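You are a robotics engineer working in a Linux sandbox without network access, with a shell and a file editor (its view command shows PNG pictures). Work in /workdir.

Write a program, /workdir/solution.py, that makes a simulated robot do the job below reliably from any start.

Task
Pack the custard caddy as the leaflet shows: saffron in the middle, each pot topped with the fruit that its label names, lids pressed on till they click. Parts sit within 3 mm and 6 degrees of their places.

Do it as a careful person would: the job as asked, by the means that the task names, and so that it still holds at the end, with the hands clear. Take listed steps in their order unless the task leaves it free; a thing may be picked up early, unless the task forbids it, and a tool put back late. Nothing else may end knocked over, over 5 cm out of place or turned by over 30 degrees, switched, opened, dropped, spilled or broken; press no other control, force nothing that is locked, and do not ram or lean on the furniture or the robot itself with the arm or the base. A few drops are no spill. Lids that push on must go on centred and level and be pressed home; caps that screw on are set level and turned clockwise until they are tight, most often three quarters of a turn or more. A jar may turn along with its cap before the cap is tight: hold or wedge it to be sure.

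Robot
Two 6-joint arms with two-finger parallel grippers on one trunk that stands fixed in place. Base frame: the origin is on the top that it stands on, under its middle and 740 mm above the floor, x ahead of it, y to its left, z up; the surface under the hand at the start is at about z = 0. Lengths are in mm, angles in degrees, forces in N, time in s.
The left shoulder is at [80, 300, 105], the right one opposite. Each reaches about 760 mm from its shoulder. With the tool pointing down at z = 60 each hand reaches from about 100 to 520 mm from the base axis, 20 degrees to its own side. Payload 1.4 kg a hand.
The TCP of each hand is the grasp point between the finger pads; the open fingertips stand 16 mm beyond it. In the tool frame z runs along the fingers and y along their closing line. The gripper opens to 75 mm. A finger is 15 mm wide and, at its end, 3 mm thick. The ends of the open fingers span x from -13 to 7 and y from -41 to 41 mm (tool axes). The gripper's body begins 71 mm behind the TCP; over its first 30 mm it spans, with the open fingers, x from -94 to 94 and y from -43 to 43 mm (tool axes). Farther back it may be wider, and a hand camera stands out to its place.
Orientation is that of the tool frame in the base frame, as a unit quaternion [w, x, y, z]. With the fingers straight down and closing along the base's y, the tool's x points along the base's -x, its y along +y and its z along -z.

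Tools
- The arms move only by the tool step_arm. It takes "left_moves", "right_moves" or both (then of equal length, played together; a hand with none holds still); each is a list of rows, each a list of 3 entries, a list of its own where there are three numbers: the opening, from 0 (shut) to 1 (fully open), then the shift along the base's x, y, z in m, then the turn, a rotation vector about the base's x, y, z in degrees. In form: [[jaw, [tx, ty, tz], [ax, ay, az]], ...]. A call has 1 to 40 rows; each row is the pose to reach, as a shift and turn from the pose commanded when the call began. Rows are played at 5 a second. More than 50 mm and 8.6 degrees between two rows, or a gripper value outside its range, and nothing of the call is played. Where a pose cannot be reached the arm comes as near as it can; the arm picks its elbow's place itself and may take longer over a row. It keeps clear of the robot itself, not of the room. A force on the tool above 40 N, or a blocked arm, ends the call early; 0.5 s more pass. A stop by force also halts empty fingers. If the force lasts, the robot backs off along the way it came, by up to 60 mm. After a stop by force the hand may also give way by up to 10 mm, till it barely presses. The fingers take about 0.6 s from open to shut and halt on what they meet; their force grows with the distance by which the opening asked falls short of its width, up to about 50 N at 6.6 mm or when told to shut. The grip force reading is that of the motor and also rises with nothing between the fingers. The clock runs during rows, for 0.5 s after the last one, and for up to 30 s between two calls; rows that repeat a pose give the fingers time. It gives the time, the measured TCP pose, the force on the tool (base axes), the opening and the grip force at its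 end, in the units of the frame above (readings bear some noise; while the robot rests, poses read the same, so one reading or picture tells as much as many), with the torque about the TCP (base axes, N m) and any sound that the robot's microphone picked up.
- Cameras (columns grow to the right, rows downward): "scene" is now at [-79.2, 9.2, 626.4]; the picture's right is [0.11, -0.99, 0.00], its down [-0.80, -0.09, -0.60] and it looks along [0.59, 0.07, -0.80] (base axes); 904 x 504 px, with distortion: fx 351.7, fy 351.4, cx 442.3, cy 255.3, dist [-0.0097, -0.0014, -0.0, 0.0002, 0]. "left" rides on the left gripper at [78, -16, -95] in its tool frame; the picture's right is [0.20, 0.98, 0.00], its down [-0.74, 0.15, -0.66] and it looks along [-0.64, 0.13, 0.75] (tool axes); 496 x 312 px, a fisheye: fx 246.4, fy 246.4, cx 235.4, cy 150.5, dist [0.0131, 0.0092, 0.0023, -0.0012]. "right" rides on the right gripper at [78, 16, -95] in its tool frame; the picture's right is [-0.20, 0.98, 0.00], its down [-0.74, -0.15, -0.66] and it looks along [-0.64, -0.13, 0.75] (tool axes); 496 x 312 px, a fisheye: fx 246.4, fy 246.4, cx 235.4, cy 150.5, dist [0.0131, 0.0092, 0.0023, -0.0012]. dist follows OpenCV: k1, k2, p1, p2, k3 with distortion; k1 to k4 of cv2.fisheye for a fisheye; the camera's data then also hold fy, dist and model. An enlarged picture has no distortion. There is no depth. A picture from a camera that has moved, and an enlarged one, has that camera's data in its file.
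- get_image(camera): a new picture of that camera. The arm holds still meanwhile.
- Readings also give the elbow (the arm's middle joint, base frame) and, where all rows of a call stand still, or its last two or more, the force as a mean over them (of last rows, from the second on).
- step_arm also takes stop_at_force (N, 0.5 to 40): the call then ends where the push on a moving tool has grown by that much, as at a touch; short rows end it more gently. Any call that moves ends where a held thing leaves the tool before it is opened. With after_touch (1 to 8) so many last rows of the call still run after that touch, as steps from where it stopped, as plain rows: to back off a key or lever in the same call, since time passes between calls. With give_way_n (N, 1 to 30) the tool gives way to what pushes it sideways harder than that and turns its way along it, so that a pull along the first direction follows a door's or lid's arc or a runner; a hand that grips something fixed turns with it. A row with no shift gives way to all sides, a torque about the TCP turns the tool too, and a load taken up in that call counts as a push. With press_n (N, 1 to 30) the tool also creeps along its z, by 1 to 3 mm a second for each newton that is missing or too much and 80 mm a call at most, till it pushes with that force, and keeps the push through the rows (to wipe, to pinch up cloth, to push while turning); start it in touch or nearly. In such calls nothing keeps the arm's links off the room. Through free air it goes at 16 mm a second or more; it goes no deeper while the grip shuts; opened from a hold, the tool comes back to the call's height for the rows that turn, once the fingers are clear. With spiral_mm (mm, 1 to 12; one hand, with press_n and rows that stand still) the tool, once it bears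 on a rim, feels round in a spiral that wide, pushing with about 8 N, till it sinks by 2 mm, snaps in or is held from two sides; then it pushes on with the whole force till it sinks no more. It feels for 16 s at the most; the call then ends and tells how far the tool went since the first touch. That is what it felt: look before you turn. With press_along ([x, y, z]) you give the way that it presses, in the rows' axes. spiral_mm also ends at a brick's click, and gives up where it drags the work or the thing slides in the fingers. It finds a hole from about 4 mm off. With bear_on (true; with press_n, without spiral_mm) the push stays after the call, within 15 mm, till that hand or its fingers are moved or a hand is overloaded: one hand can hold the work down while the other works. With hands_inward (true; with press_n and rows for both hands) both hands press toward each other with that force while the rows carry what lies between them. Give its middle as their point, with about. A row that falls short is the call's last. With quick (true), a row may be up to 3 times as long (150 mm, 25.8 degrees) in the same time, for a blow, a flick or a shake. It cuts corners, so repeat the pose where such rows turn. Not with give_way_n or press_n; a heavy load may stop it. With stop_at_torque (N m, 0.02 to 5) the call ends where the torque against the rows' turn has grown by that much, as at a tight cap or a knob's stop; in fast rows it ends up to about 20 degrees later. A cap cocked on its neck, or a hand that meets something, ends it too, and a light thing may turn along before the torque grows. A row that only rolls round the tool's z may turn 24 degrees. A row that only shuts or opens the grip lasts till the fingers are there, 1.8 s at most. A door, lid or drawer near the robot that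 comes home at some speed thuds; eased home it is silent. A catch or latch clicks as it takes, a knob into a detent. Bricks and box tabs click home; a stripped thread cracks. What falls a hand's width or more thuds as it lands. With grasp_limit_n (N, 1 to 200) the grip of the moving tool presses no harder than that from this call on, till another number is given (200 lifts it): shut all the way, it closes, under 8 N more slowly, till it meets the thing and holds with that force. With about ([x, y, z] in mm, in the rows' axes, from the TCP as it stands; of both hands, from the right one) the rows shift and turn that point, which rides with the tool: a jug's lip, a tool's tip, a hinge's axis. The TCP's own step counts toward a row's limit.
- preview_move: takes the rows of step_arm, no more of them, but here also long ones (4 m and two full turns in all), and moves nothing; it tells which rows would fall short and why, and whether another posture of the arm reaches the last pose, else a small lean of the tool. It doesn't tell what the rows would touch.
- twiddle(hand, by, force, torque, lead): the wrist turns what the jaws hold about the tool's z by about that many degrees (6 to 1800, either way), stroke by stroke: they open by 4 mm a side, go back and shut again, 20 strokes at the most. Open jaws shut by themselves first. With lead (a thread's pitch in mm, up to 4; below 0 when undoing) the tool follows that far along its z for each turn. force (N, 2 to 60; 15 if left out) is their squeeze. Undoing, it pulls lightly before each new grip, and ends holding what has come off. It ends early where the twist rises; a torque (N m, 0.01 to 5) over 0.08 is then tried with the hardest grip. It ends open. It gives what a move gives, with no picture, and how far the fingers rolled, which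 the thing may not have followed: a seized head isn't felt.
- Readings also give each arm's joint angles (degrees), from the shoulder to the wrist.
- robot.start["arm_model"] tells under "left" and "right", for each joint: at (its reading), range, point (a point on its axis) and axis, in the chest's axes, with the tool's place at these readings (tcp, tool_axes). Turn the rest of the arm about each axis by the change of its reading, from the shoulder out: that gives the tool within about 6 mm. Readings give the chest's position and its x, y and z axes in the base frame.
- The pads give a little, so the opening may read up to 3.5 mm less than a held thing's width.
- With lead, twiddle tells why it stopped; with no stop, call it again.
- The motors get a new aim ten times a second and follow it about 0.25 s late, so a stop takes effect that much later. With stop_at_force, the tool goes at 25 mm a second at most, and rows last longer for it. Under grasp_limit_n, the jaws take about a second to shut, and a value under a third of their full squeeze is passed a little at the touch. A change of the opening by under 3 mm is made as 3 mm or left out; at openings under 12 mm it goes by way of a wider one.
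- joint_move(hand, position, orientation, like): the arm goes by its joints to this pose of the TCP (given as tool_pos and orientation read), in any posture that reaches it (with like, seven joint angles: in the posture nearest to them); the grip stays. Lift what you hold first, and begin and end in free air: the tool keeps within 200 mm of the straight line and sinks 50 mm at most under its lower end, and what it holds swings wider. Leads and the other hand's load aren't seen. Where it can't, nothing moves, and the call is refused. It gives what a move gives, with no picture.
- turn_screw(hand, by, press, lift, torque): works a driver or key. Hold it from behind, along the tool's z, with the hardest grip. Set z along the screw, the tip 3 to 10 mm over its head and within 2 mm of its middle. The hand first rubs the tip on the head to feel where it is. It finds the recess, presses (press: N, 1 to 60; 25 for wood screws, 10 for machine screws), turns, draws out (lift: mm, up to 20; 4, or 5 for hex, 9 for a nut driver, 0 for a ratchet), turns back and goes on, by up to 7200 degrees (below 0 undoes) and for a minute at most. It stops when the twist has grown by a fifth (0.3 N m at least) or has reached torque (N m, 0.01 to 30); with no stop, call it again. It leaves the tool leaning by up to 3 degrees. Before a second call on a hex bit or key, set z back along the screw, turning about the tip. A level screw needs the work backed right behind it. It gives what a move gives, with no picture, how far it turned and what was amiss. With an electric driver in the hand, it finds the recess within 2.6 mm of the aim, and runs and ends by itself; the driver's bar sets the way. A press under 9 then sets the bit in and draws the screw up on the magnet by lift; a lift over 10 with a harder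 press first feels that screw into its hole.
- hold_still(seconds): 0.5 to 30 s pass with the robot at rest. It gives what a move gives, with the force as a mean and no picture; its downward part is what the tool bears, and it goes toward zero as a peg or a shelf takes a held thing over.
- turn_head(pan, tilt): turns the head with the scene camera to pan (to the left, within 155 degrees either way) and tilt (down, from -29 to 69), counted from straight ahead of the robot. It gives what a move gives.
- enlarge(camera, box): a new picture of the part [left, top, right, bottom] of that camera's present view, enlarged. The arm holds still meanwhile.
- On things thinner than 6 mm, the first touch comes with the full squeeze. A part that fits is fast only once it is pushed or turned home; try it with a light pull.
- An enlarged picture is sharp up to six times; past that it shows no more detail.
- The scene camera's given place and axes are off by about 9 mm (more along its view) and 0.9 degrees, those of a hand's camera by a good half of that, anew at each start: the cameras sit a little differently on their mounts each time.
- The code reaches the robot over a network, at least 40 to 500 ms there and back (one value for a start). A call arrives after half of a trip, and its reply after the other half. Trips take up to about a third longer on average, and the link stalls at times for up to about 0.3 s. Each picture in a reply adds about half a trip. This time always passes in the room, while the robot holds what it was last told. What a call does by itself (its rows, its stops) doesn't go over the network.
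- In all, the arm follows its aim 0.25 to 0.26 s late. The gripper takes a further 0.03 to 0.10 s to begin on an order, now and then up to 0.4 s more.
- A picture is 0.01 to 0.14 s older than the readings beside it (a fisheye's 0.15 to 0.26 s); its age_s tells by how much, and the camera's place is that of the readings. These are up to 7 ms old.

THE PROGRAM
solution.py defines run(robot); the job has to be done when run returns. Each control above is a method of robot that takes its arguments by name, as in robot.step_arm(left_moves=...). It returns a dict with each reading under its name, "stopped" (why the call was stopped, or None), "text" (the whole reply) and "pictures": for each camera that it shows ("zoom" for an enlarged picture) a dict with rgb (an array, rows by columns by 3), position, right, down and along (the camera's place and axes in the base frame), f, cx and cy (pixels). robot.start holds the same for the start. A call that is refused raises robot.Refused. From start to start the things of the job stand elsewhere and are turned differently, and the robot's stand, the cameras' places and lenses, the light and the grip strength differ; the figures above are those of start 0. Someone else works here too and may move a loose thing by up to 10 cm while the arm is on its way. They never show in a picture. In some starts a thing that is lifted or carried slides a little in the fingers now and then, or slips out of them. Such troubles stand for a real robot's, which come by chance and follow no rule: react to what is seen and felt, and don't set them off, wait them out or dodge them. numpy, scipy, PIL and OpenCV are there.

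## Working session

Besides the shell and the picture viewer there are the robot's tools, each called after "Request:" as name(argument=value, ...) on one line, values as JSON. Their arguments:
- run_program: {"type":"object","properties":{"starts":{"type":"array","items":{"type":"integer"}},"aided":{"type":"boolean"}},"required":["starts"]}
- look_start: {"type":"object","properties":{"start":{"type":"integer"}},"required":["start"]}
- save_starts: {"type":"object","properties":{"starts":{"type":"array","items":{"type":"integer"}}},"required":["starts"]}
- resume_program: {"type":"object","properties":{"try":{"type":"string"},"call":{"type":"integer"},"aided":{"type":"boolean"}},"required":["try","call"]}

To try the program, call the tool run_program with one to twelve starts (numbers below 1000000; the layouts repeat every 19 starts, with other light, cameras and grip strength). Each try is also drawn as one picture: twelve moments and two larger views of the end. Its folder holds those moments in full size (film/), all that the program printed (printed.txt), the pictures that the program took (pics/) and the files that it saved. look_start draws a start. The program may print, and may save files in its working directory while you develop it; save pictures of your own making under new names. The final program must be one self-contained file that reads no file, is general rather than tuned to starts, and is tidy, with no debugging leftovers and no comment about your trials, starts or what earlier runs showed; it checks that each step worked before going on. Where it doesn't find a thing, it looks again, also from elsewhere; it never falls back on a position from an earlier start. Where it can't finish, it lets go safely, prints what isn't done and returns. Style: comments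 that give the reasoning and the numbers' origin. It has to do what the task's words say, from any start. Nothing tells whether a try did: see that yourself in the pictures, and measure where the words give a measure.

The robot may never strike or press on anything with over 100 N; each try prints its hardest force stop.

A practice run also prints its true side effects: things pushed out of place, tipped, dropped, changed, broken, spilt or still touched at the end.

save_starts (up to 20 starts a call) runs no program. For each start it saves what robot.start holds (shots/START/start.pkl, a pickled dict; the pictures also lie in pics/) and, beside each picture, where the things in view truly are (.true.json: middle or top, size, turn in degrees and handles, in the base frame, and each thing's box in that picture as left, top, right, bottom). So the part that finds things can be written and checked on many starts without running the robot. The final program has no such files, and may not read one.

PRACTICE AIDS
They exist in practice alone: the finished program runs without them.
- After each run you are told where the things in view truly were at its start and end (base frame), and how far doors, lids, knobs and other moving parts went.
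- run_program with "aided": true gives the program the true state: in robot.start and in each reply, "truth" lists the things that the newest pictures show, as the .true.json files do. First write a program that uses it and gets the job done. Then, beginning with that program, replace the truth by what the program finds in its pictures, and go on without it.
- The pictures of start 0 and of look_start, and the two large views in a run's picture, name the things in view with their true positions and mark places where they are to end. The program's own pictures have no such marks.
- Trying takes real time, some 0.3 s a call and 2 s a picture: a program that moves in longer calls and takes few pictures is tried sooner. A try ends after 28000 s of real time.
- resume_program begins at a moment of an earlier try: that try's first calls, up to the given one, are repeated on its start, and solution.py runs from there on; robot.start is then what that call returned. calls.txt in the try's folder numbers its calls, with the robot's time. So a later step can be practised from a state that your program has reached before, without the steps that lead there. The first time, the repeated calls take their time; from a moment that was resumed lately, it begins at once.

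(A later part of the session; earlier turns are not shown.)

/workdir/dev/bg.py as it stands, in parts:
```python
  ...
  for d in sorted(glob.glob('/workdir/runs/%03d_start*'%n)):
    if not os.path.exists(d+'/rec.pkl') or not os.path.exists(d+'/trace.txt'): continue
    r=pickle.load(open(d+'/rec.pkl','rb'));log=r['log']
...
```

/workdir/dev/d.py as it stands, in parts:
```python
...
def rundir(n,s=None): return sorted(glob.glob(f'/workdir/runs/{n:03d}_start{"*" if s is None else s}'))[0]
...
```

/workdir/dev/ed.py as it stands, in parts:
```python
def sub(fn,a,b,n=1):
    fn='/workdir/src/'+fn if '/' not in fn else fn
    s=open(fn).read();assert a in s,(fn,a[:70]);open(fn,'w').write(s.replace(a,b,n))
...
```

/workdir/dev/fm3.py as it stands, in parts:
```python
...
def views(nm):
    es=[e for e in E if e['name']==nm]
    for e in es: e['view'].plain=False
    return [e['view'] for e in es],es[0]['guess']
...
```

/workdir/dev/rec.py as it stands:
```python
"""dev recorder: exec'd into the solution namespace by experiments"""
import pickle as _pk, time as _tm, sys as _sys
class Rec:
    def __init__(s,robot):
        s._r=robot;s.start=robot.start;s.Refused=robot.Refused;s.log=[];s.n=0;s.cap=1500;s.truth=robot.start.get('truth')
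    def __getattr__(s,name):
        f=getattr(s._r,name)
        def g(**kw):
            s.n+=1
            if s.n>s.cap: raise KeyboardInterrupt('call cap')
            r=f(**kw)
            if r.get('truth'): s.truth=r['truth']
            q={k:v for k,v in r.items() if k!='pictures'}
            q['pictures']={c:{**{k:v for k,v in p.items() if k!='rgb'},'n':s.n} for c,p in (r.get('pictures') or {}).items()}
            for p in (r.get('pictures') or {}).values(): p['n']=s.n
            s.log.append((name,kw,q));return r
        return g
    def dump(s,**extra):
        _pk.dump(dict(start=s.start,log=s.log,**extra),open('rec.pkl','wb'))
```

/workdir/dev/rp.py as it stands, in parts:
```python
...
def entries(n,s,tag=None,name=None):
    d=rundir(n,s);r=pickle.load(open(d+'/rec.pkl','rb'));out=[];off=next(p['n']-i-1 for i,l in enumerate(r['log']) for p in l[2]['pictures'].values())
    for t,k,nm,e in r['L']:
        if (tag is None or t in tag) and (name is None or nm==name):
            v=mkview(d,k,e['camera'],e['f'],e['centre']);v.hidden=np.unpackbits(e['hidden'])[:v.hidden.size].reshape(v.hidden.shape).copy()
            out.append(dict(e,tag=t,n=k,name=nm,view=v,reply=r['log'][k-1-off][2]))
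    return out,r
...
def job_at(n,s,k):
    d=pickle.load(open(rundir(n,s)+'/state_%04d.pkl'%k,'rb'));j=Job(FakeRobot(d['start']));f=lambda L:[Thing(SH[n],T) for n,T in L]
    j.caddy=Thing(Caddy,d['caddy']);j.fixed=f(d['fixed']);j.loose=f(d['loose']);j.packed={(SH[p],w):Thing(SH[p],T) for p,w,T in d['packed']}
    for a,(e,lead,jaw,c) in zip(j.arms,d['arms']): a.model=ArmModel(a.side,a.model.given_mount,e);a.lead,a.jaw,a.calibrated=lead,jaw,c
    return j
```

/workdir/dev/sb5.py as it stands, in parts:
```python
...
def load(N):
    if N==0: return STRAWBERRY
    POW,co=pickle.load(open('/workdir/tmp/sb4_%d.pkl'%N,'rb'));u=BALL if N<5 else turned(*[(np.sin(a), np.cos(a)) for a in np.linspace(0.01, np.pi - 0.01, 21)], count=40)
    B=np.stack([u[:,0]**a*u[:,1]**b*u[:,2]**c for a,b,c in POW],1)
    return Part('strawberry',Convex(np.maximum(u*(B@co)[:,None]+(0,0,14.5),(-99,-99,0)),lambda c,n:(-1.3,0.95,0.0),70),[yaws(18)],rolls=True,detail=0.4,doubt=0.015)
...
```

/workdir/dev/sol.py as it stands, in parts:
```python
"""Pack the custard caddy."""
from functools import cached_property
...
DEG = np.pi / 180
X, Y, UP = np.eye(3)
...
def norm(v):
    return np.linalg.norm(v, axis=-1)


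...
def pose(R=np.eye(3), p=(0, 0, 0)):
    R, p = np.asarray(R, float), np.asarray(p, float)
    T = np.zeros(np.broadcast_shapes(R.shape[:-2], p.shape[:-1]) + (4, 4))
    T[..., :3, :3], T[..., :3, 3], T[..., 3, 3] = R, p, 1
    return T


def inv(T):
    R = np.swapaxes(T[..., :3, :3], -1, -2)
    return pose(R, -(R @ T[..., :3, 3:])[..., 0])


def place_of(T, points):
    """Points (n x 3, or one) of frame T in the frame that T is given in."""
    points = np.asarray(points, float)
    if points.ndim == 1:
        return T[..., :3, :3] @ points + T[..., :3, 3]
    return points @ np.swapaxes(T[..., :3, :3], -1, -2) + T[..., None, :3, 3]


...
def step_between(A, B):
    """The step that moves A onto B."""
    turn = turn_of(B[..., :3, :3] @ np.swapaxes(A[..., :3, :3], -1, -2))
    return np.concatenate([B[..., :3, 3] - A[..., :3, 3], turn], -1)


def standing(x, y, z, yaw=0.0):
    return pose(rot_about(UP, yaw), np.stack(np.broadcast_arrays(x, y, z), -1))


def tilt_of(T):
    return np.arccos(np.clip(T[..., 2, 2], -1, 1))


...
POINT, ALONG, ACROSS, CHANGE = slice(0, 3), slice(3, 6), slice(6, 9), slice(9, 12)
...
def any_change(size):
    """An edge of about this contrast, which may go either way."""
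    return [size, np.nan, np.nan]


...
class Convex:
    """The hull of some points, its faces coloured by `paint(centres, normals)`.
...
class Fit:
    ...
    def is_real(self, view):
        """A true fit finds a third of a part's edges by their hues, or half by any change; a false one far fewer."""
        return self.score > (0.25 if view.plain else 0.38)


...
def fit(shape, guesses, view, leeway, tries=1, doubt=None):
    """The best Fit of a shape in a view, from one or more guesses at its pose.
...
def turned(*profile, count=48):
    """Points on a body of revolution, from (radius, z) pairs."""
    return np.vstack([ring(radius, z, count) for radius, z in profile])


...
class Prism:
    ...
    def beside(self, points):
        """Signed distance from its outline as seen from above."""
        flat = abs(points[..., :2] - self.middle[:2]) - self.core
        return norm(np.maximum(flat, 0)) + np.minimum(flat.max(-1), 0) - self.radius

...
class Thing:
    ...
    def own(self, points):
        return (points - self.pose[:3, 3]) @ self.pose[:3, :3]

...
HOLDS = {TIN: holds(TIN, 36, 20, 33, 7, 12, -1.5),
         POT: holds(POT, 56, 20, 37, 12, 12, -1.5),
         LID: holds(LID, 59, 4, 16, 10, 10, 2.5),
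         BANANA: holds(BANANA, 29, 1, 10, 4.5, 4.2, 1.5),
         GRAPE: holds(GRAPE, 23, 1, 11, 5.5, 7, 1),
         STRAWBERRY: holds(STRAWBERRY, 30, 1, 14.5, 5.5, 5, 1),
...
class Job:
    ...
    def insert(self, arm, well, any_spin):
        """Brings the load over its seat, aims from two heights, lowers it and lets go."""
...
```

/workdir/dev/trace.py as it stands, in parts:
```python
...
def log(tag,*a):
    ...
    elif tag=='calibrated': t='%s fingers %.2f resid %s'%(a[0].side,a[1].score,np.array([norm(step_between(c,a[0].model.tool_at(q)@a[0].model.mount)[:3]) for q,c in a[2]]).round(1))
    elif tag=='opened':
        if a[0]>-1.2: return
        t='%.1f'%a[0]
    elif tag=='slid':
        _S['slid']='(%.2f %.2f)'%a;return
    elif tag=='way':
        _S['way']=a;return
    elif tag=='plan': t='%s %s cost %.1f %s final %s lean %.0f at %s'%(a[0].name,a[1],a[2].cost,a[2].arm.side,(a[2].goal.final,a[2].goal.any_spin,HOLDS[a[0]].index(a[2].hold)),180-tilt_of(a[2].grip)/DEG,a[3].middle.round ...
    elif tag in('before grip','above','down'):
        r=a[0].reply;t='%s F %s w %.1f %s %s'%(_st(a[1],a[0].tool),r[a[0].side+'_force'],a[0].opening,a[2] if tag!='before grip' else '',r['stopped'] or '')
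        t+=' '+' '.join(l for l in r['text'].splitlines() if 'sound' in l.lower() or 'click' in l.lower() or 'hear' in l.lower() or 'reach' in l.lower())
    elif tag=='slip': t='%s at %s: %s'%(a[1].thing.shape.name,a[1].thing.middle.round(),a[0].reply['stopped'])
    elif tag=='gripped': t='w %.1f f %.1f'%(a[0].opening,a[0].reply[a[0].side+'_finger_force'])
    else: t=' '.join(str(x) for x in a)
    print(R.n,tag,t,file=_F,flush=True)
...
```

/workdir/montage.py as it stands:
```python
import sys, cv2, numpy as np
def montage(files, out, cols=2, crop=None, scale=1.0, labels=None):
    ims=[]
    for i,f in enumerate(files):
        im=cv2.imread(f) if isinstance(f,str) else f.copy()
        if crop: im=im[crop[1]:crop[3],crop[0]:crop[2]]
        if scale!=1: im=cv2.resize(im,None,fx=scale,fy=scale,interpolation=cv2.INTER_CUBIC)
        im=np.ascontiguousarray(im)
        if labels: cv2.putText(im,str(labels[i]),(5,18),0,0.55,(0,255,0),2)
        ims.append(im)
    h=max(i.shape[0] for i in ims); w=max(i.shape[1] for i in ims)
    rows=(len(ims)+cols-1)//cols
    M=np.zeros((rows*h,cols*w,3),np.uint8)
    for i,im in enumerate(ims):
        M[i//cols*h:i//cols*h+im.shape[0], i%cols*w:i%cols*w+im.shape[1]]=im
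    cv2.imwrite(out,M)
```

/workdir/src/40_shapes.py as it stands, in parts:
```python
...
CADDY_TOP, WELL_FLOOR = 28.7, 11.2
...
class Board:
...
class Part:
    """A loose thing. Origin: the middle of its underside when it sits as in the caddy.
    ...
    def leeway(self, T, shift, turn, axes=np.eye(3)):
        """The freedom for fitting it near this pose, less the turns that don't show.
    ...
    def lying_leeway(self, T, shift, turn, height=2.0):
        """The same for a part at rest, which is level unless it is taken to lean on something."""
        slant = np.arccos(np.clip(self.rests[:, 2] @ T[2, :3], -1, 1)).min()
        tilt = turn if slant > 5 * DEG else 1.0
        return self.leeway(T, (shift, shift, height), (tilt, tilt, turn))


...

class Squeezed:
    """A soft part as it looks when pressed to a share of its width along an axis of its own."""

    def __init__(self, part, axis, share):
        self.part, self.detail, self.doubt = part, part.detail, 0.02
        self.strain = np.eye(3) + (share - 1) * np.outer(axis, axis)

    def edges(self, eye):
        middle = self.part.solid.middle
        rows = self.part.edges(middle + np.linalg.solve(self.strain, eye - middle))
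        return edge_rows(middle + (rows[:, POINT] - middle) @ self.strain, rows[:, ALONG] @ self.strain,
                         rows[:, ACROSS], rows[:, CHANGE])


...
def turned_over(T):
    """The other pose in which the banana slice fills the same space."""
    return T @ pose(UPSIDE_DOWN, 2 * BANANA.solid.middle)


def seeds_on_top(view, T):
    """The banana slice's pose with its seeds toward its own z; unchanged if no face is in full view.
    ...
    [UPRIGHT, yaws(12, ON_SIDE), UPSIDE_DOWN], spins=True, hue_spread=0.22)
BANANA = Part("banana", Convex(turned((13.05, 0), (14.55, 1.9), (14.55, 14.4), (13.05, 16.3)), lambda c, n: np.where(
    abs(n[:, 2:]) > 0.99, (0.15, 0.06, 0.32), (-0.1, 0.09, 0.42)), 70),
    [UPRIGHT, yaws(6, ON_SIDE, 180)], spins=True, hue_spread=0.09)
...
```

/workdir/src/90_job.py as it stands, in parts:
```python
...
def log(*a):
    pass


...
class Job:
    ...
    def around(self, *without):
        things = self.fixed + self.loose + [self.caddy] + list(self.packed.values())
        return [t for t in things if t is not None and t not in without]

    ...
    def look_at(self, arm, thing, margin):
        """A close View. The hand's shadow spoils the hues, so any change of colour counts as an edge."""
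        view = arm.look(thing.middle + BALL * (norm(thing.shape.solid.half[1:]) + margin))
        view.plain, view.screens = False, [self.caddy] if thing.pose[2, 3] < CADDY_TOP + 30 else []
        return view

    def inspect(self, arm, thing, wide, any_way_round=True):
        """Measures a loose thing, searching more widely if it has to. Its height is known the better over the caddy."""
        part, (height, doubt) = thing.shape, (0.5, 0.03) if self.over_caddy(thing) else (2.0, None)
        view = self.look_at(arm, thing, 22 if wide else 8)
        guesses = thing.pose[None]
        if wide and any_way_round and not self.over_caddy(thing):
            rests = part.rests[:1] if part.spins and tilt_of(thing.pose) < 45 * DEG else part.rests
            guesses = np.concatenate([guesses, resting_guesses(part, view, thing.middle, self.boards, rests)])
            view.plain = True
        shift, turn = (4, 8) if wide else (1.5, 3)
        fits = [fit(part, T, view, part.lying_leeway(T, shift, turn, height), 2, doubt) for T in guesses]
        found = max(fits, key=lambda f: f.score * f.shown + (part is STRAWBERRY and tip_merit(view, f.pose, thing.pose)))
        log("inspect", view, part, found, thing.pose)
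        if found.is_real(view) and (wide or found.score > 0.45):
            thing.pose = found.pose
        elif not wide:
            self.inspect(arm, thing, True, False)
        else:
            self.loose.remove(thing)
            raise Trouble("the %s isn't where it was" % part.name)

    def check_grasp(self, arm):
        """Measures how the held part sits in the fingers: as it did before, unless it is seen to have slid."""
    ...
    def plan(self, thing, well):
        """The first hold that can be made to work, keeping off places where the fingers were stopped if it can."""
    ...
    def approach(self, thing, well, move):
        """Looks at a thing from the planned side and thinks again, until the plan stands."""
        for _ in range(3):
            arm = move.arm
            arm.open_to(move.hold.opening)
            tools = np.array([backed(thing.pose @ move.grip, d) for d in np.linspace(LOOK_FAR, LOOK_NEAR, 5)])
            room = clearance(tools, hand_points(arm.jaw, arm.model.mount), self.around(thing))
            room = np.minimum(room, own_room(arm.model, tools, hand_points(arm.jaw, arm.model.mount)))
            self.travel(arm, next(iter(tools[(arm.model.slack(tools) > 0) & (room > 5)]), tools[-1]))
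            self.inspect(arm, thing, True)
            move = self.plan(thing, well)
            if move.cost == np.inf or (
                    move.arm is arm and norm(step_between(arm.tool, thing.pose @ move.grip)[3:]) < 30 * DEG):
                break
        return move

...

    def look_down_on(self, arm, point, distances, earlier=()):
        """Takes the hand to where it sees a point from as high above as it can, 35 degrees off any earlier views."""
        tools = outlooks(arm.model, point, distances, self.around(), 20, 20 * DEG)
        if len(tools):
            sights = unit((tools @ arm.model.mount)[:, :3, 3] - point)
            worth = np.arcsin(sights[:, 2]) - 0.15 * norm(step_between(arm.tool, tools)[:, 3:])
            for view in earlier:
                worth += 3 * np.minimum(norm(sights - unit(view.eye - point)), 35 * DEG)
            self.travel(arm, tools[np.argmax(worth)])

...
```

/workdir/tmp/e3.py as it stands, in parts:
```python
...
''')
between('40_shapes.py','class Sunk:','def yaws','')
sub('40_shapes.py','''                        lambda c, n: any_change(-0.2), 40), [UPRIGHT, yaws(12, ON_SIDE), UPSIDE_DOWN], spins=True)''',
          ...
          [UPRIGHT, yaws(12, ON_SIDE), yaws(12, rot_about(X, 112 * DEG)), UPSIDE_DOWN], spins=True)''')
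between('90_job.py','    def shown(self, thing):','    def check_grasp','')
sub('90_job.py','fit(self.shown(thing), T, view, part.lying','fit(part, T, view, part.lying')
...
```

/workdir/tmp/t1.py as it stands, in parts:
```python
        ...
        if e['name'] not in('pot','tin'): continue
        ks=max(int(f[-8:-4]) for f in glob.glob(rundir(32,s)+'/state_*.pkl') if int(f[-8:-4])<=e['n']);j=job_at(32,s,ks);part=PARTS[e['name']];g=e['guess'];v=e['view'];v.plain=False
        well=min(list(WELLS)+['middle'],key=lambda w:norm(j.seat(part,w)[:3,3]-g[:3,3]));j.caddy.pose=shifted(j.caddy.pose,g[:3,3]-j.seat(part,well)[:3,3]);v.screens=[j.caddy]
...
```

View /workdir/tmp/m0.png

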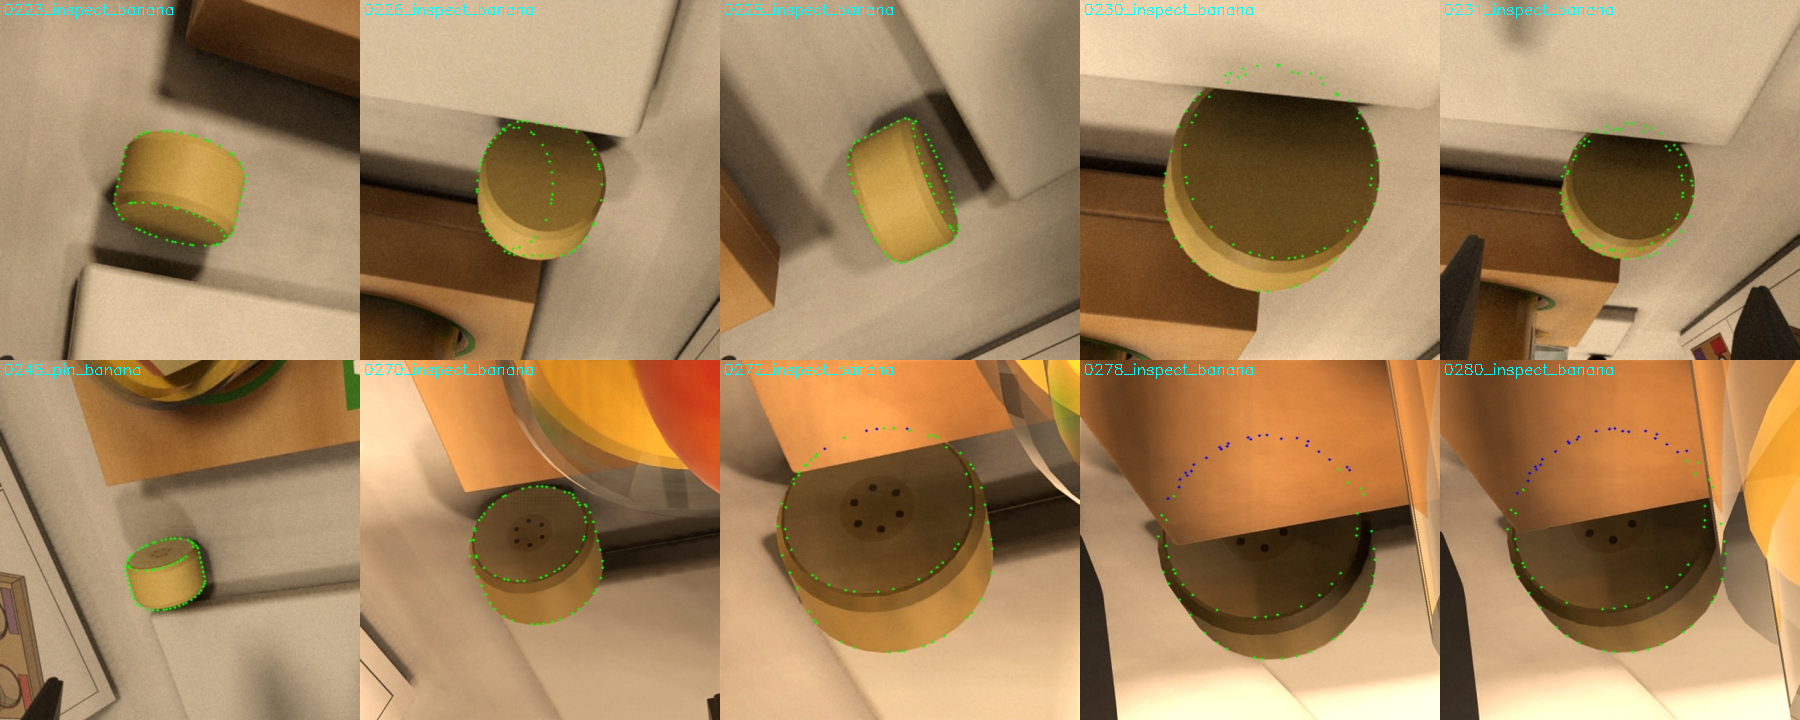

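```bash
cd /workdir/dev && cat > seed6.py <<'EOF'
from rp import *
import glob,collections
ims=[]
for n in (30,32,39,61,37):
  for d in sorted(glob.glob('/workdir/runs/%03d_start*'%n),key=lambda d:int(d.split('start')[1])):
    s=int(d.split('start')[1])
    try: E,r=entries(n,s,('inspect',),'banana')
    except Exception as x: continue
    for e in E:
        th=[x for x in e['reply'].get('truth',[]) if x['name']=='banana slice']
        if not th: continue
        T=e['pose'];v=e['view'];t=th[0]['tilt'];m=tilt_of(T)/DEG
        if abs(min(t,180-t)-min(m,180-m))>12 or e['score']<0.5:
            print(n,s,e['n'],'true',t,'fit %.0f guess %.0f sc %.2f'%(m,tilt_of(e['guess'])/DEG,e['score']),th[0]['centre'])
EOF
python seed6.py
```

```text
30 4 256 true 90 fit 91 guess 91 sc 0.50 [463.0, 76.0, 14.0]
30 4 268 true 90 fit 89 guess 91 sc 0.43 [463.0, 76.0, 14.0]
30 4 269 true 90 fit 90 guess 91 sc 0.40 [463.0, 76.0, 14.0]
32 213 260 true 90 fit 91 guess 91 sc 0.42 [468.0, 76.0, 14.0]
32 213 261 true 90 fit 91 guess 91 sc 0.44 [468.0, 76.0, 14.0]
32 218 368 true 0 fit 84 guess 99 sc 0.53 [275.0, -379.0, 18.0]
32 218 371 true 0 fit 84 guess 84 sc 0.42 [275.0, -379.0, 18.0]
32 218 372 true 0 fit 84 guess 84 sc 0.47 [275.0, -379.0, 18.0]
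32 218 388 true 0 fit 69 guess 84 sc 0.50 [275.0, -379.0, 18.0]
32 223 251 true 90 fit 89 guess 89 sc 0.42 [460.0, 158.0, 14.0]
32 223 253 true 90 fit 90 guess 89 sc 0.39 [460.0, 158.0, 14.0]
32 223 254 true 90 fit 90 guess 89 sc 0.40 [460.0, 158.0, 14.0]
32 223 257 true 90 fit 89 guess 90 sc 0.45 [460.0, 158.0, 14.0]
32 223 258 true 90 fit 87 guess 90 sc 0.47 [460.0, 158.0, 14.0]
32 223 260 true 90 fit 89 guess 87 sc 0.46 [460.0, 158.0, 14.0]
32 223 283 true 0 fit 90 guess 90 sc 0.13 [328.0, 87.0, 37.0]
32 223 300 true 0 fit 4 guess 4 sc 0.35 [328.0, 87.0, 37.0]
32 223 316 true 0 fit 26 guess 22 sc 0.49 [328.0, 87.0, 37.0]
32 223 319 true 0 fit 20 guess 26 sc 0.48 [328.0, 87.0, 37.0]
32 223 344 true 90 fit 92 guess 92 sc 0.19 [324.0, 18.0, 41.0]
32 223 361 true 90 fit 94 guess 79 sc 0.49 [324.0, 18.0, 41.0]
32 223 364 true 90 fit 93 guess 94 sc 0.43 [324.0, 18.0, 41.0]
32 223 371 true 90 fit 93 guess 93 sc 0.43 [324.0, 18.0, 41.0]
32 223 372 true 90 fit 93 guess 93 sc 0.35 [324.0, 18.0, 41.0]
32 223 389 true 90 fit 89 guess 80 sc 0.49 [324.0, 18.0, 41.0]
32 223 396 true 90 fit 89 guess 89 sc 0.49 [324.0, 18.0, 41.0]
32 223 399 true 90 fit 89 guess 89 sc 0.50 [324.0, 18.0, 41.0]
32 223 402 true 90 fit 90 guess 89 sc 0.50 [324.0, 18.0, 41.0]
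32 223 411 true 0 fit 0 guess 0 sc 0.06 [272.0, -179.0, 18.0]
39 242 281 true 90 fit 90 guess 89 sc 0.43 [460.0, 158.0, 14.0]
39 245 317 true 0 fit 20 guess 28 sc 0.55 [266.0, 401.0, 18.0]
39 245 319 true 0 fit 18 guess 20 sc 0.54 [266.0, 401.0, 18.0]
39 245 322 true 0 fit 21 guess 18 sc 0.54 [266.0, 401.0, 18.0]
39 245 325 true 0 fit 24 guess 21 sc 0.53 [266.0, 401.0, 18.0]
39 245 327 true 0 fit 25 guess 24 sc 0.54 [266.0, 401.0, 18.0]
39 245 351 true 0 fit 1 guess 20 sc 0.45 [370.0, -50.0, 63.0]
39 245 354 true 0 fit 0 guess 1 sc 0.30 [370.0, -50.0, 63.0]
39 245 355 true 0 fit 1 guess 1 sc 0.34 [370.0, -50.0, 63.0]
39 245 388 true 0 fit 41 guess 31 sc 0.58 [370.0, -50.0, 63.0]
39 245 391 true 0 fit 44 guess 41 sc 0.45 [370.0, -50.0, 63.0]
39 245 394 true 0 fit 42 guess 43 sc 0.34 [370.0, -50.0, 63.0]
39 245 395 true 0 fit 47 guess 43 sc 0.35 [370.0, -50.0, 63.0]
39 245 428 true 0 fit 106 guess 100 sc 0.46 [370.0, -50.0, 63.0]
39 245 432 true 0 fit 85 guess 106 sc 0.50 [370.0, -50.0, 63.0]
39 245 436 true 0 fit 101 guess 85 sc 0.34 [370.0, -50.0, 63.0]
39 245 470 true 0 fit 89 guess 82 sc 0.44 [370.0, -50.0, 63.0]
39 245 473 true 0 fit 89 guess 89 sc 0.38 [370.0, -50.0, 63.0]
39 245 506 true 0 fit 84 guess 101 sc 0.57 [370.0, -50.0, 63.0]
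39 245 509 true 0 fit 83 guess 84 sc 0.59 [370.0, -50.0, 63.0]
39 245 512 true 0 fit 81 guess 83 sc 0.59 [370.0, -50.0, 63.0]
39 245 515 true 0 fit 86 guess 81 sc 0.38 [370.0, -50.0, 63.0]
39 245 516 true 0 fit 93 guess 81 sc 0.42 [370.0, -50.0, 63.0]
39 245 520 true 0 fit 93 guess 93 sc 0.43 [369.0, -50.0, 63.0]
39 245 521 true 0 fit 93 guess 93 sc 0.42 [369.0, -50.0, 63.0]
39 245 525 true 0 fit 93 guess 93 sc 0.44 [369.0, -50.0, 63.0]
39 245 526 true 0 fit 92 guess 93 sc 0.46 [369.0, -50.0, 63.0]
39 245 570 true 0 fit 2 guess 2 sc 0.40 [375.0, -54.0, 62.0]
39 245 572 true 0 fit 2 guess 2 sc 0.44 [375.0, -54.0, 62.0]
39 245 574 true 0 fit 2 guess 2 sc 0.41 [375.0, -54.0, 62.0]
39 245 577 true 0 fit 2 guess 2 sc 0.43 [375.0, -54.0, 62.0]
39 245 578 true 0 fit 2 guess 2 sc 0.45 [375.0, -54.0, 62.0]
61 251 226 true 90 fit 111 guess 90 sc 0.39 [468.0, 76.0, 14.0]
61 251 230 true 90 fit 90 guess 91 sc 0.41 [468.0, 76.0, 14.0]
61 251 231 true 90 fit 77 guess 91 sc 0.24 [468.0, 76.0, 14.0]
37 230 446 true 180 fit 1 guess 1 sc 0.50 [423.0, -204.0, 18.0]
37 233 395 true 0 fit 1 guess 2 sc 0.41 [379.0, 48.0, 37.0]
37 233 396 true 0 fit 1 guess 2 sc 0.41 [379.0, 48.0, 37.0]
37 234 849 true 180 fit 1 guess 2 sc 0.46 [429.0, 93.0, 37.0]
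```

```bash
cd /workdir/dev && python - <<'EOF'
import sys,glob;sys.path.insert(0,'/workdir');import cv2,numpy as np
from montage import montage
L=[(32,223,248),(32,223,251),(32,223,253),(32,223,257),(32,223,260),(39,242,278),(39,242,281),(39,242,283),(30,4,256),(30,4,268)]
ims=[]
for n,s,k in L:
    f=glob.glob(f'/workdir/runs/{n:03d}_start{s}/dbg_{k:04d}_insp*')[0]
    ims.append(cv2.putText(cv2.resize(cv2.imread(f),(360,360),interpolation=cv2.INTER_AREA),f'{s} {k}',(3,14),0,.5,(255,255,0),1))
montage(ims,'/workdir/tmp/m0.png',5)
EOF
```

```text
(no output)
```

View /workdir/tmp/m0.png

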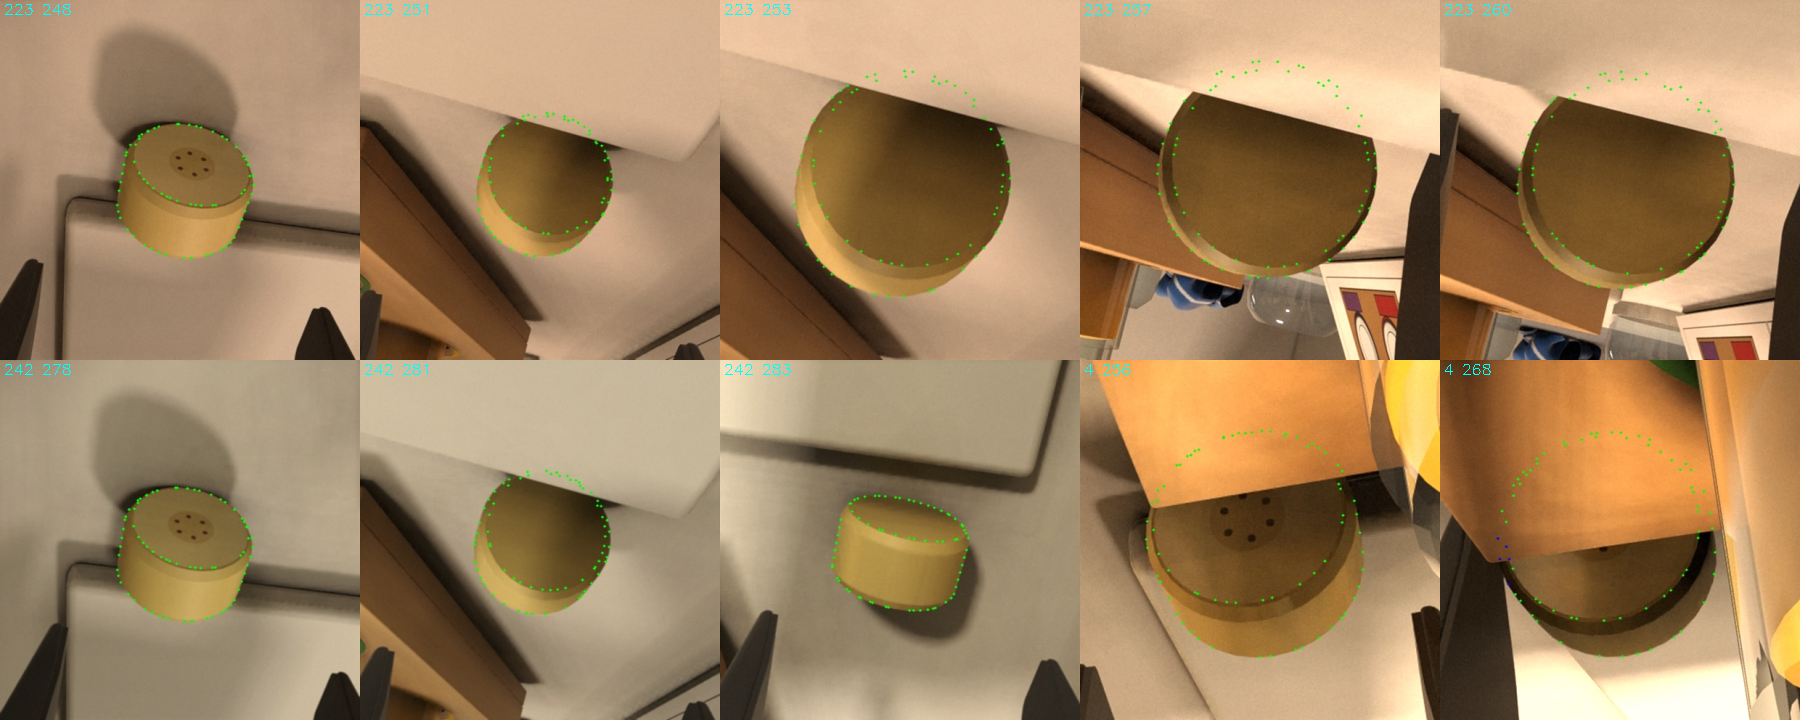

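```bash
cd /workdir/dev && cat > seed7.py <<'EOF'
from rp import *
import glob,collections,copy
class B2(Part):
    def edges(self,eye):
        rows=self.hull.edges(eye);rows[norm(rows[:,10:])<0.2,10:]=np.nan;return rows
N=copy.copy(BANANA);N.__class__=B2
R=collections.defaultdict(list)
for n in (30,32,39,61):
  for d in sorted(glob.glob('/workdir/runs/%03d_start*'%n),key=lambda d:int(d.split('start')[1])):
    s=int(d.split('start')[1])
    if s in (218,245): continue
    try: E,r=entries(n,s,('inspect','placed'),'banana')
    except Exception as x: continue
    ks=sorted(int(f[-8:-4]) for f in glob.glob(d+'/state_*.pkl'))
    for e in E:
        th=[x for x in e['reply'].get('truth',[]) if x['name']=='banana slice']
        if not th: continue
        T=e['guess'];v=e['view'];t=th[0]['tilt'];v.plain=False
        st_=pickle.load(open(d+'/state_%04d.pkl'%max(k for k in ks if k<=e['n']),'rb'))
        cad=Thing(Caddy,st_['caddy']);boards=[Thing(Board,B) for nm,B in st_['fixed'] if nm=='board']
        if e['tag']=='inspect': T=e['pose']
        out=[]
        for part,scr in ((BANANA,0),(N,0),(N,1)):
            v.screens=([cad] if T[2,3]<58 else [])+[b for b in boards if scr and Board.solid.beside(b.own(T[:3,3]))>0]
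            f=fit(part,T,v,part.lying_leeway(T,1.5,3),2) if e['tag']=='inspect' else fit(part,T,v,part.leeway(T,(2,2,0.3),(1,1,12)),tries=4,doubt=0.03)
            out.append(f)
        mid=[place_of(f.pose,BANANA.solid.middle) for f in out]
        k=(e['tag'],'edge' if 60<t<120 else 'flat')
        R[k].append([f.score for f in out]+[norm(mid[1]-mid[0]),norm(mid[2]-mid[1]),norm((mid[1]-mid[0])[:2])])
for k,a in R.items():
    a=np.array(a);print(k,len(a));print(np.percentile(a,[0,10,50,90,100],axis=0).round(2))
EOF
time python seed7.py
```

```text
('inspect', 'flat') 175
[[0.15 0.13 0.13 0.   0.   0.  ]
 [0.66 0.7  0.7  0.   0.   0.  ]
 [0.77 0.79 0.79 0.05 0.   0.03]
 [0.85 0.85 0.85 0.26 0.   0.17]
 [0.9  0.9  0.9  2.36 0.   2.36]]
('placed', 'flat') 92
[[0.58 0.66 0.66 0.   0.   0.  ]
 [0.67 0.71 0.71 0.   0.   0.  ]
 [0.76 0.78 0.78 0.01 0.   0.01]
 [0.81 0.82 0.82 0.88 0.   0.88]
 [0.9  0.9  0.9  1.18 0.   1.18]]
('inspect', 'edge') 53
[[0.16 0.24 0.24 0.   0.   0.  ]
 [0.41 0.53 0.61 0.   0.   0.  ]
 [0.63 0.7  0.72 0.21 0.   0.16]
 [0.89 0.89 0.89 1.32 0.   1.07]
 [0.97 0.97 0.97 2.95 0.08 2.04]]
real	1m6.580s
user	1m5.321s
sys	0m0.960s
```

```bash
cd /workdir/dev && cat > seed8.py <<'EOF'
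from rp import *
import glob,collections,copy
class B2(Part):
    def edges(self,eye):
        rows=self.hull.edges(eye);rows[norm(rows[:,10:])<0.2,10:]=np.nan;return rows
N=copy.copy(BANANA);N.__class__=B2
R=[]
for n in (30,32,39,61):
  for d in sorted(glob.glob('/workdir/runs/%03d_start*'%n),key=lambda d:int(d.split('start')[1])):
    s=int(d.split('start')[1])
    if s in (218,245): continue
    E,r=entries(n,s,('placed',),'banana')
    for e in E:
        tr=e['reply'].get('truth',[])
        th=[x for x in tr if x['name']=='banana slice'];c=[x for x in tr if x['name']=='custard caddy']
        if not th or not c: continue
        C=[x[3]['pose'] for x in r['L'] if x[0]=='caddy' and x[1]<=e['n']][-1]
        loc=place_of(inv(standing(*c[0]['centre'][:2],0,c[0]['yaw']*DEG)@pose(p=(0,2.5,0))),th[0]['centre'])
        T=e['guess'];v=e['view'];v.plain=False
        out=[place_of(inv(C)@fit(part,T,v,part.leeway(T,(2,2,0.3),(1,1,12)),tries=4,doubt=0.03).pose,part.solid.middle)-loc for part in (BANANA,N)]
        R.append([norm(o[:2]) for o in out])
        if norm(out[0]-out[1])>0.5: print(n,s,e['n'],out[0].round(1),out[1].round(1))
R=np.array(R);print(len(R),np.percentile(R,[10,50,90,100],axis=0).round(2),np.sqrt((R**2).mean(0)))
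EOF
time python seed8.py
```

```text
30 15 325 [-0.2  0.5  0.2] [-0.9 -0.1  0.2]
30 24 304 [0.4 0.9 0.2] [-0.3  1.5  0.2]
32 214 205 [0.3 1.  0.2] [-0.4  1.6  0.2]
32 216 282 [0.3 0.4 0.2] [-0.2 -0.2  0.2]
32 220 265 [0.2 0.9 0.2] [-0.6  0.1  0.2]
32 224 305 [0.1 0.7 0.2] [-0.3 -0.   0.2]
39 239 255 [-0.7  0.3  0.1] [-0.5 -0.2  0.1]
39 240 308 [0.3 0.2 0.2] [ 0.1 -0.6  0.2]
39 240 314 [0.8 0.1 0.2] [ 0.5 -0.5  0.2]
39 241 308 [-0.7  0.4  0.2] [-0.9 -0.4  0.2]
61 249 269 [-0.4  0.6  0.1] [-1.1  0.1  0.1]
61 250 263 [ 0.3 -0.1  0.2] [-0.2 -0.8  0.2]
61 253 303 [0.  0.8 0.2] [-0.5  0.   0.2]
61 254 272 [-0.3  0.8  0.2] [-0.8  0.   0.2]
61 258 296 [-0.2  0.1  0.2] [-0.7 -0.8  0.2]
61 258 303 [0.3 0.5 0.1] [-0.3 -0.5  0.1]
61 259 304 [0.9 0.3 0.2] [ 0.5 -0.6  0.2]
61 260 359 [-0.7  0.3  0.2] [-1.2 -0.4  0.2]
92 [[0.38 0.39]
 [0.75 0.75]
 [1.22 1.3 ]
 [1.71 1.71]] [0.839 0.875]
real	0m22.943s
user	0m22.397s
sys	0m0.504s
```

```bash
cd /workdir/dev && cat > _e.py <<'EOF'
from ed import *
sub('40_shapes.py','''class Squeezed:''','''class Banana(Part):
    """Its face is brighter than its rim when it lies flat, but darker when it stands on edge."""

    def edges(self, eye):
        rows = self.hull.edges(eye)
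        change = rows[:, CHANGE]
        change[norm(change[:, 1:]) < 0.2] = any_change(0.25)
        return rows


class Squeezed:''')
sub('40_shapes.py','''BANANA = Part("banana", Convex(turned((13.05, 0), (14.55, 1.9), (14.55, 14.4), (13.05, 16.3)), lambda c, n: np.where(
''','''BANANA = Banana("banana", Convex(turned((13.05, 0), (14.55, 1.9), (14.55, 14.4), (13.05, 16.3)), lambda c, n: np.where(
''')
sub('90_job.py','''        view.plain, view.screens = False, [self.caddy] if thing.pose[2, 3] < CADDY_TOP + 30 else []
''','''        view.plain, view.screens = False, [self.caddy] if thing.pose[2, 3] < CADDY_TOP + 30 else []
        view.screens += [board for board in self.boards if Board.solid.beside(board.own(thing.middle)) > 0]
''')
sub('90_job.py','''        if found.is_real(view) and (wide or found.score > 0.45):
            thing.pose = found.pose
        elif''','''        if found.is_real(view) and (wide or found.score > 0.45):
            # The banana slice's outline is the same either way up; only a good look at a face tells which it is.
            other_way = part is BANANA and found.pose[:3, 2] @ thing.pose[:3, 2] < -0.5
            thing.pose = turned_over(found.pose) if other_way else found.pose
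            if part is BANANA and wide and any_way_round and found.score > 0.55:
                view.screens = self.around(thing)
                thing.pose = seeds_on_top(view, thing.pose)
                log("seeds", thing.pose[:3, 2].round(2).tolist())
        elif''')
sub('90_job.py','''        """Looks at a thing from the planned side and thinks again, until the plan stands."""
        for _ in range(3):
            arm = move.arm
''','''        """Looks at a thing from the planned side and thinks again, until the plan stands."""
        if thing.shape is BANANA and abs(thing.pose[2, 2]) < 0.7:
            # The leaflet shows it seeds up. On its edge it may show no face to the hand that comes for it.
            self.look_down_on(move.arm, thing.middle, [170, 200], facing=thing.pose[:3, 2])
            self.inspect(move.arm, thing, True)
            move = self.plan(thing, well)
        for _ in range(3):
            arm = move.arm
            if move.cost == np.inf:
                break
''')
sub('90_job.py','''            if move.cost == np.inf or (
                    move.arm is arm and norm(step_between(arm.tool, thing.pose @ move.grip)[3:]) < 30 * DEG):
                break
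''','''            if move.arm is arm and norm(step_between(arm.tool, thing.pose @ move.grip)[3:]) < 30 * DEG:
                break
''')
sub('90_job.py','''    def look_down_on(self, arm, point, distances, earlier=()):
        """Takes the hand to where it sees a point from as high above as it can, 35 degrees off any earlier views."""
''','''    def look_down_on(self, arm, point, distances, earlier=(), facing=0 * UP):
        """Takes the hand to where it sees a point from as high above as it can.

        It keeps 35 degrees off any earlier views, and off the plane of a face with the given normal.
        """
''')
sub('90_job.py','''            for view in earlier:
                worth +=''','''            worth += 3 * np.minimum(abs(sights @ facing), 35 * DEG)
            for view in earlier:
                worth +=''')
EOF
python _e.py; rm _e.py; cd ..; cat > /tmp/x.py <<'EOF'
EOF
./build.sh dev/trace.py; cat build.sh build_final.sh dev/drops.py; sed -n '/def approach/,/def grip/p' src/90_job.py
```

```text
#!/bin/bash
# ./build.sh [extra files]: solution.py = src/*.py + extras ; also dev/sol.py (no extras) for offline use
cd /workdir; cat src/*.py > dev/sol.py; cat dev/sol.py dev/rec.py "$@" > solution.py; python3 -m py_compile solution.py
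#!/bin/bash
# solution.py = src/*.py without the log lines
cd /workdir; cat src/*.py > dev/sol.py
python3 - <<'PY'
import re
s=open('/workdir/dev/sol.py').read()
s=s.replace('def log(*a):\n    pass\n\n\n','')
s=re.sub(r'(?m)^ *log\(.*\n','',s)
open('/workdir/solution.py','w').write(s)
print(len(s.splitlines()),'lines; longest',max(map(len,s.splitlines())))
PY
python3 -m py_compile solution.py

import os as _os
_seed=int(_os.getcwd().split('start')[-1].split('_')[0]);_rng=np.random.default_rng(_seed)
_DROP=sorted([int(_rng.integers(0,5)),int(_rng.integers(1,5)),int(_rng.integers(5,9)),int(_rng.integers(5,9)),int(_rng.integers(9,13)),int(_rng.integers(9,13))])
_go=Job.go
def _go2(self,arm,joints):
    if arm.load and _DROP and len(self.packed)>=_DROP[0]:
        held=arm.load.thing;points=np.vstack([hand_points(max(arm.jaw,arm.opening),arm.model.mount),place_of(arm.load.grasp,held.shape.solid.cloud)])
        path=way_between(arm.model,arm.q,joints,points,self.around(held))
        mids=place_of(inv(self.caddy.pose)@arm.model.tool_at(path)@arm.load.grasp,held.shape.solid.middle)
        over=Caddy.solid.beside(mids)
        if over[-1]<1 and over[0]>1:
            d=(np.r_[0,norm(np.diff(mids[:,:2],axis=0))]+1e-3)*np.where(over<25,2.5,1);k=_rng.choice(len(d),p=d/d.sum());_DROP.pop(0)
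            arm.follow(path[:k+1],CARRY_PACE);arm.set_jaw(arm.opening+12);log('DROP',held.shape.name,mids[k].round());arm.opening=0
            self.check(arm,True)
    _go(self,arm,joints)
Job.go=_go2
    def approach(self, thing, well, move):
        """Looks at a thing from the planned side and thinks again, until the plan stands."""
        if thing.shape is BANANA and abs(thing.pose[2, 2]) < 0.7:
            # The leaflet shows it seeds up. On its edge it may show no face to the hand that comes for it.
            self.look_down_on(move.arm, thing.middle, [170, 200], facing=thing.pose[:3, 2])
            self.inspect(move.arm, thing, True)
            move = self.plan(thing, well)
        for _ in range(3):
            arm = move.arm
            if move.cost == np.inf:
                break
            arm.open_to(move.hold.opening)
            tools = np.array([backed(thing.pose @ move.grip, d) for d in np.linspace(LOOK_FAR, LOOK_NEAR, 5)])
            room = clearance(tools, hand_points(arm.jaw, arm.model.mount), self.around(thing))
            room = np.minimum(room, own_room(arm.model, tools, hand_points(arm.jaw, arm.model.mount)))
            self.travel(arm, next(iter(tools[(arm.model.slack(tools) > 0) & (room > 5)]), tools[-1]))
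            self.inspect(arm, thing, True)
            move = self.plan(thing, well)
            if move.arm is arm and norm(step_between(arm.tool, thing.pose @ move.grip)[3:]) < 30 * DEG:
                break
        return move

    def grip(self, arm, thing, hold):
```

```bash
cd /workdir/dev && cat > seed9.py <<'EOF'
from rp import *
import glob,time
for n,s in ((61,251),(61,253),(39,242),(61,249),(61,250),(61,252),(61,256),(61,258)):
    d=rundir(n,s);k=[int(l.split()[0]) for l in open(d+'/trace.txt') if ' plan banana' in l][0]
    j=job_at(n,s,k);th=[t for t in j.loose if t.shape is BANANA][0]
    for f in (0,1):
        t0=time.process_time();m=j.plan(th,'banana')
        print(s,k,'axis',th.pose[:3,2].round(2),'cost %.1f'%m.cost,m.arm and m.arm.side,m.goal and (m.goal.final,m.goal.pose[:3,2].round(1),m.goal.pose[:3,3].round()),m.hold and HOLDS[BANANA].index(m.hold),'%.1fs'%(time.process_time()-t0))
        th.pose=turned_over(th.pose)
EOF
time python seed9.py
```

```text
251 219 axis [0.03 0.99 0.13] cost 17.8 left (True, array([-0.,  0.,  1.]), array([ 410., -102.,   55.])) 0 3.6s
251 219 axis [-0.03 -0.99 -0.13] cost 38.1 right (False, array([0., 0., 1.]), array([ 285., -225.,   10.])) 0 3.4s
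253 262 axis [ 1.   -0.09  0.01] cost 37.3 left (False, array([0., 0., 1.]), array([345., 360.,  10.])) 0 3.4s
253 262 axis [-1.    0.09 -0.01] cost 37.4 left (False, array([0., 0., 1.]), array([435., 345.,  10.])) 0 3.2s
242 275 axis [-0.08 -1.    0.  ] cost 46.6 left (False, array([0., 0., 1.]), array([345., 300.,  10.])) 0 3.9s
242 275 axis [ 0.08  1.   -0.  ] cost 30.9 left (False, array([0., 0., 1.]), array([210., 135.,   0.])) 0 3.9s
249 242 axis [-0. -0.  1.] cost 12.0 left (True, array([0., 0., 1.]), array([376., -54.,  55.])) 0 0.5s
249 242 axis [ 0.  0. -1.] cost 52.0 left (False, array([0., 1., 0.]), array([315., 277.,  25.])) 0 12.3s
250 238 axis [-0. -0.  1.] cost 8.8 left (True, array([ 0., -0.,  1.]), array([416., -38.,  55.])) 0 0.4s
250 238 axis [ 0.  0. -1.] cost 38.5 left (False, array([0., 1., 0.]), array([330., 262.,  25.])) 0 10.8s
252 195 axis [-0.  0.  1.] cost 8.2 left (True, array([-0.,  0.,  1.]), array([361.,  -2.,  55.])) 0 0.4s
252 195 axis [ 0. -0. -1.] cost 39.0 left (False, array([ 0., -1.,  0.]), array([315., 308.,  25.])) 0 11.2s
256 263 axis [-0.    0.46  0.89] cost 7.7 right (True, array([-0., -0.,  1.]), array([407., -52.,  55.])) 0 0.5s
256 263 axis [ 0.   -0.46 -0.89] cost 30.9 right (False, array([ 0., -1.,  0.]), array([ 210., -262.,   15.])) 0 9.5s
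258 272 axis [-0. -0.  1.] cost 10.0 left (True, array([-0.,  0.,  1.]), array([383., -47.,  54.])) 0 0.5s
258 272 axis [ 0.  0. -1.] cost 45.6 left (False, array([0., 1., 0.]), array([390., 262.,  25.])) 0 12.7s
real	1m20.849s
user	1m20.167s
sys	0m0.606s
```

```bash
cd /workdir && cat > dev/flip.py <<'EOF'

import os as _os
_seed=int(_os.getcwd().split('start')[-1].split('_')[0]);_sd=[0]
_sot=seeds_on_top
def seeds_on_top(view,T):
    if _seed%19 in (4,6,14) or _sd[0]>=2: return _sot(view,T)
    a,b=_sot(view,T),_sot(view,turned_over(T))
    return turned_over(a) if a[:3,2]@b[:3,2]>0 else T
_setd=Job.set_down
def _setd2(self,arm,goal):
    if arm.load.thing.shape is BANANA: _sd[0]+=1
    _setd(self,arm,goal)
Job.set_down=_setd2
EOF
./build.sh dev/trace.py dev/flip.py
```

```text
(no output)
```

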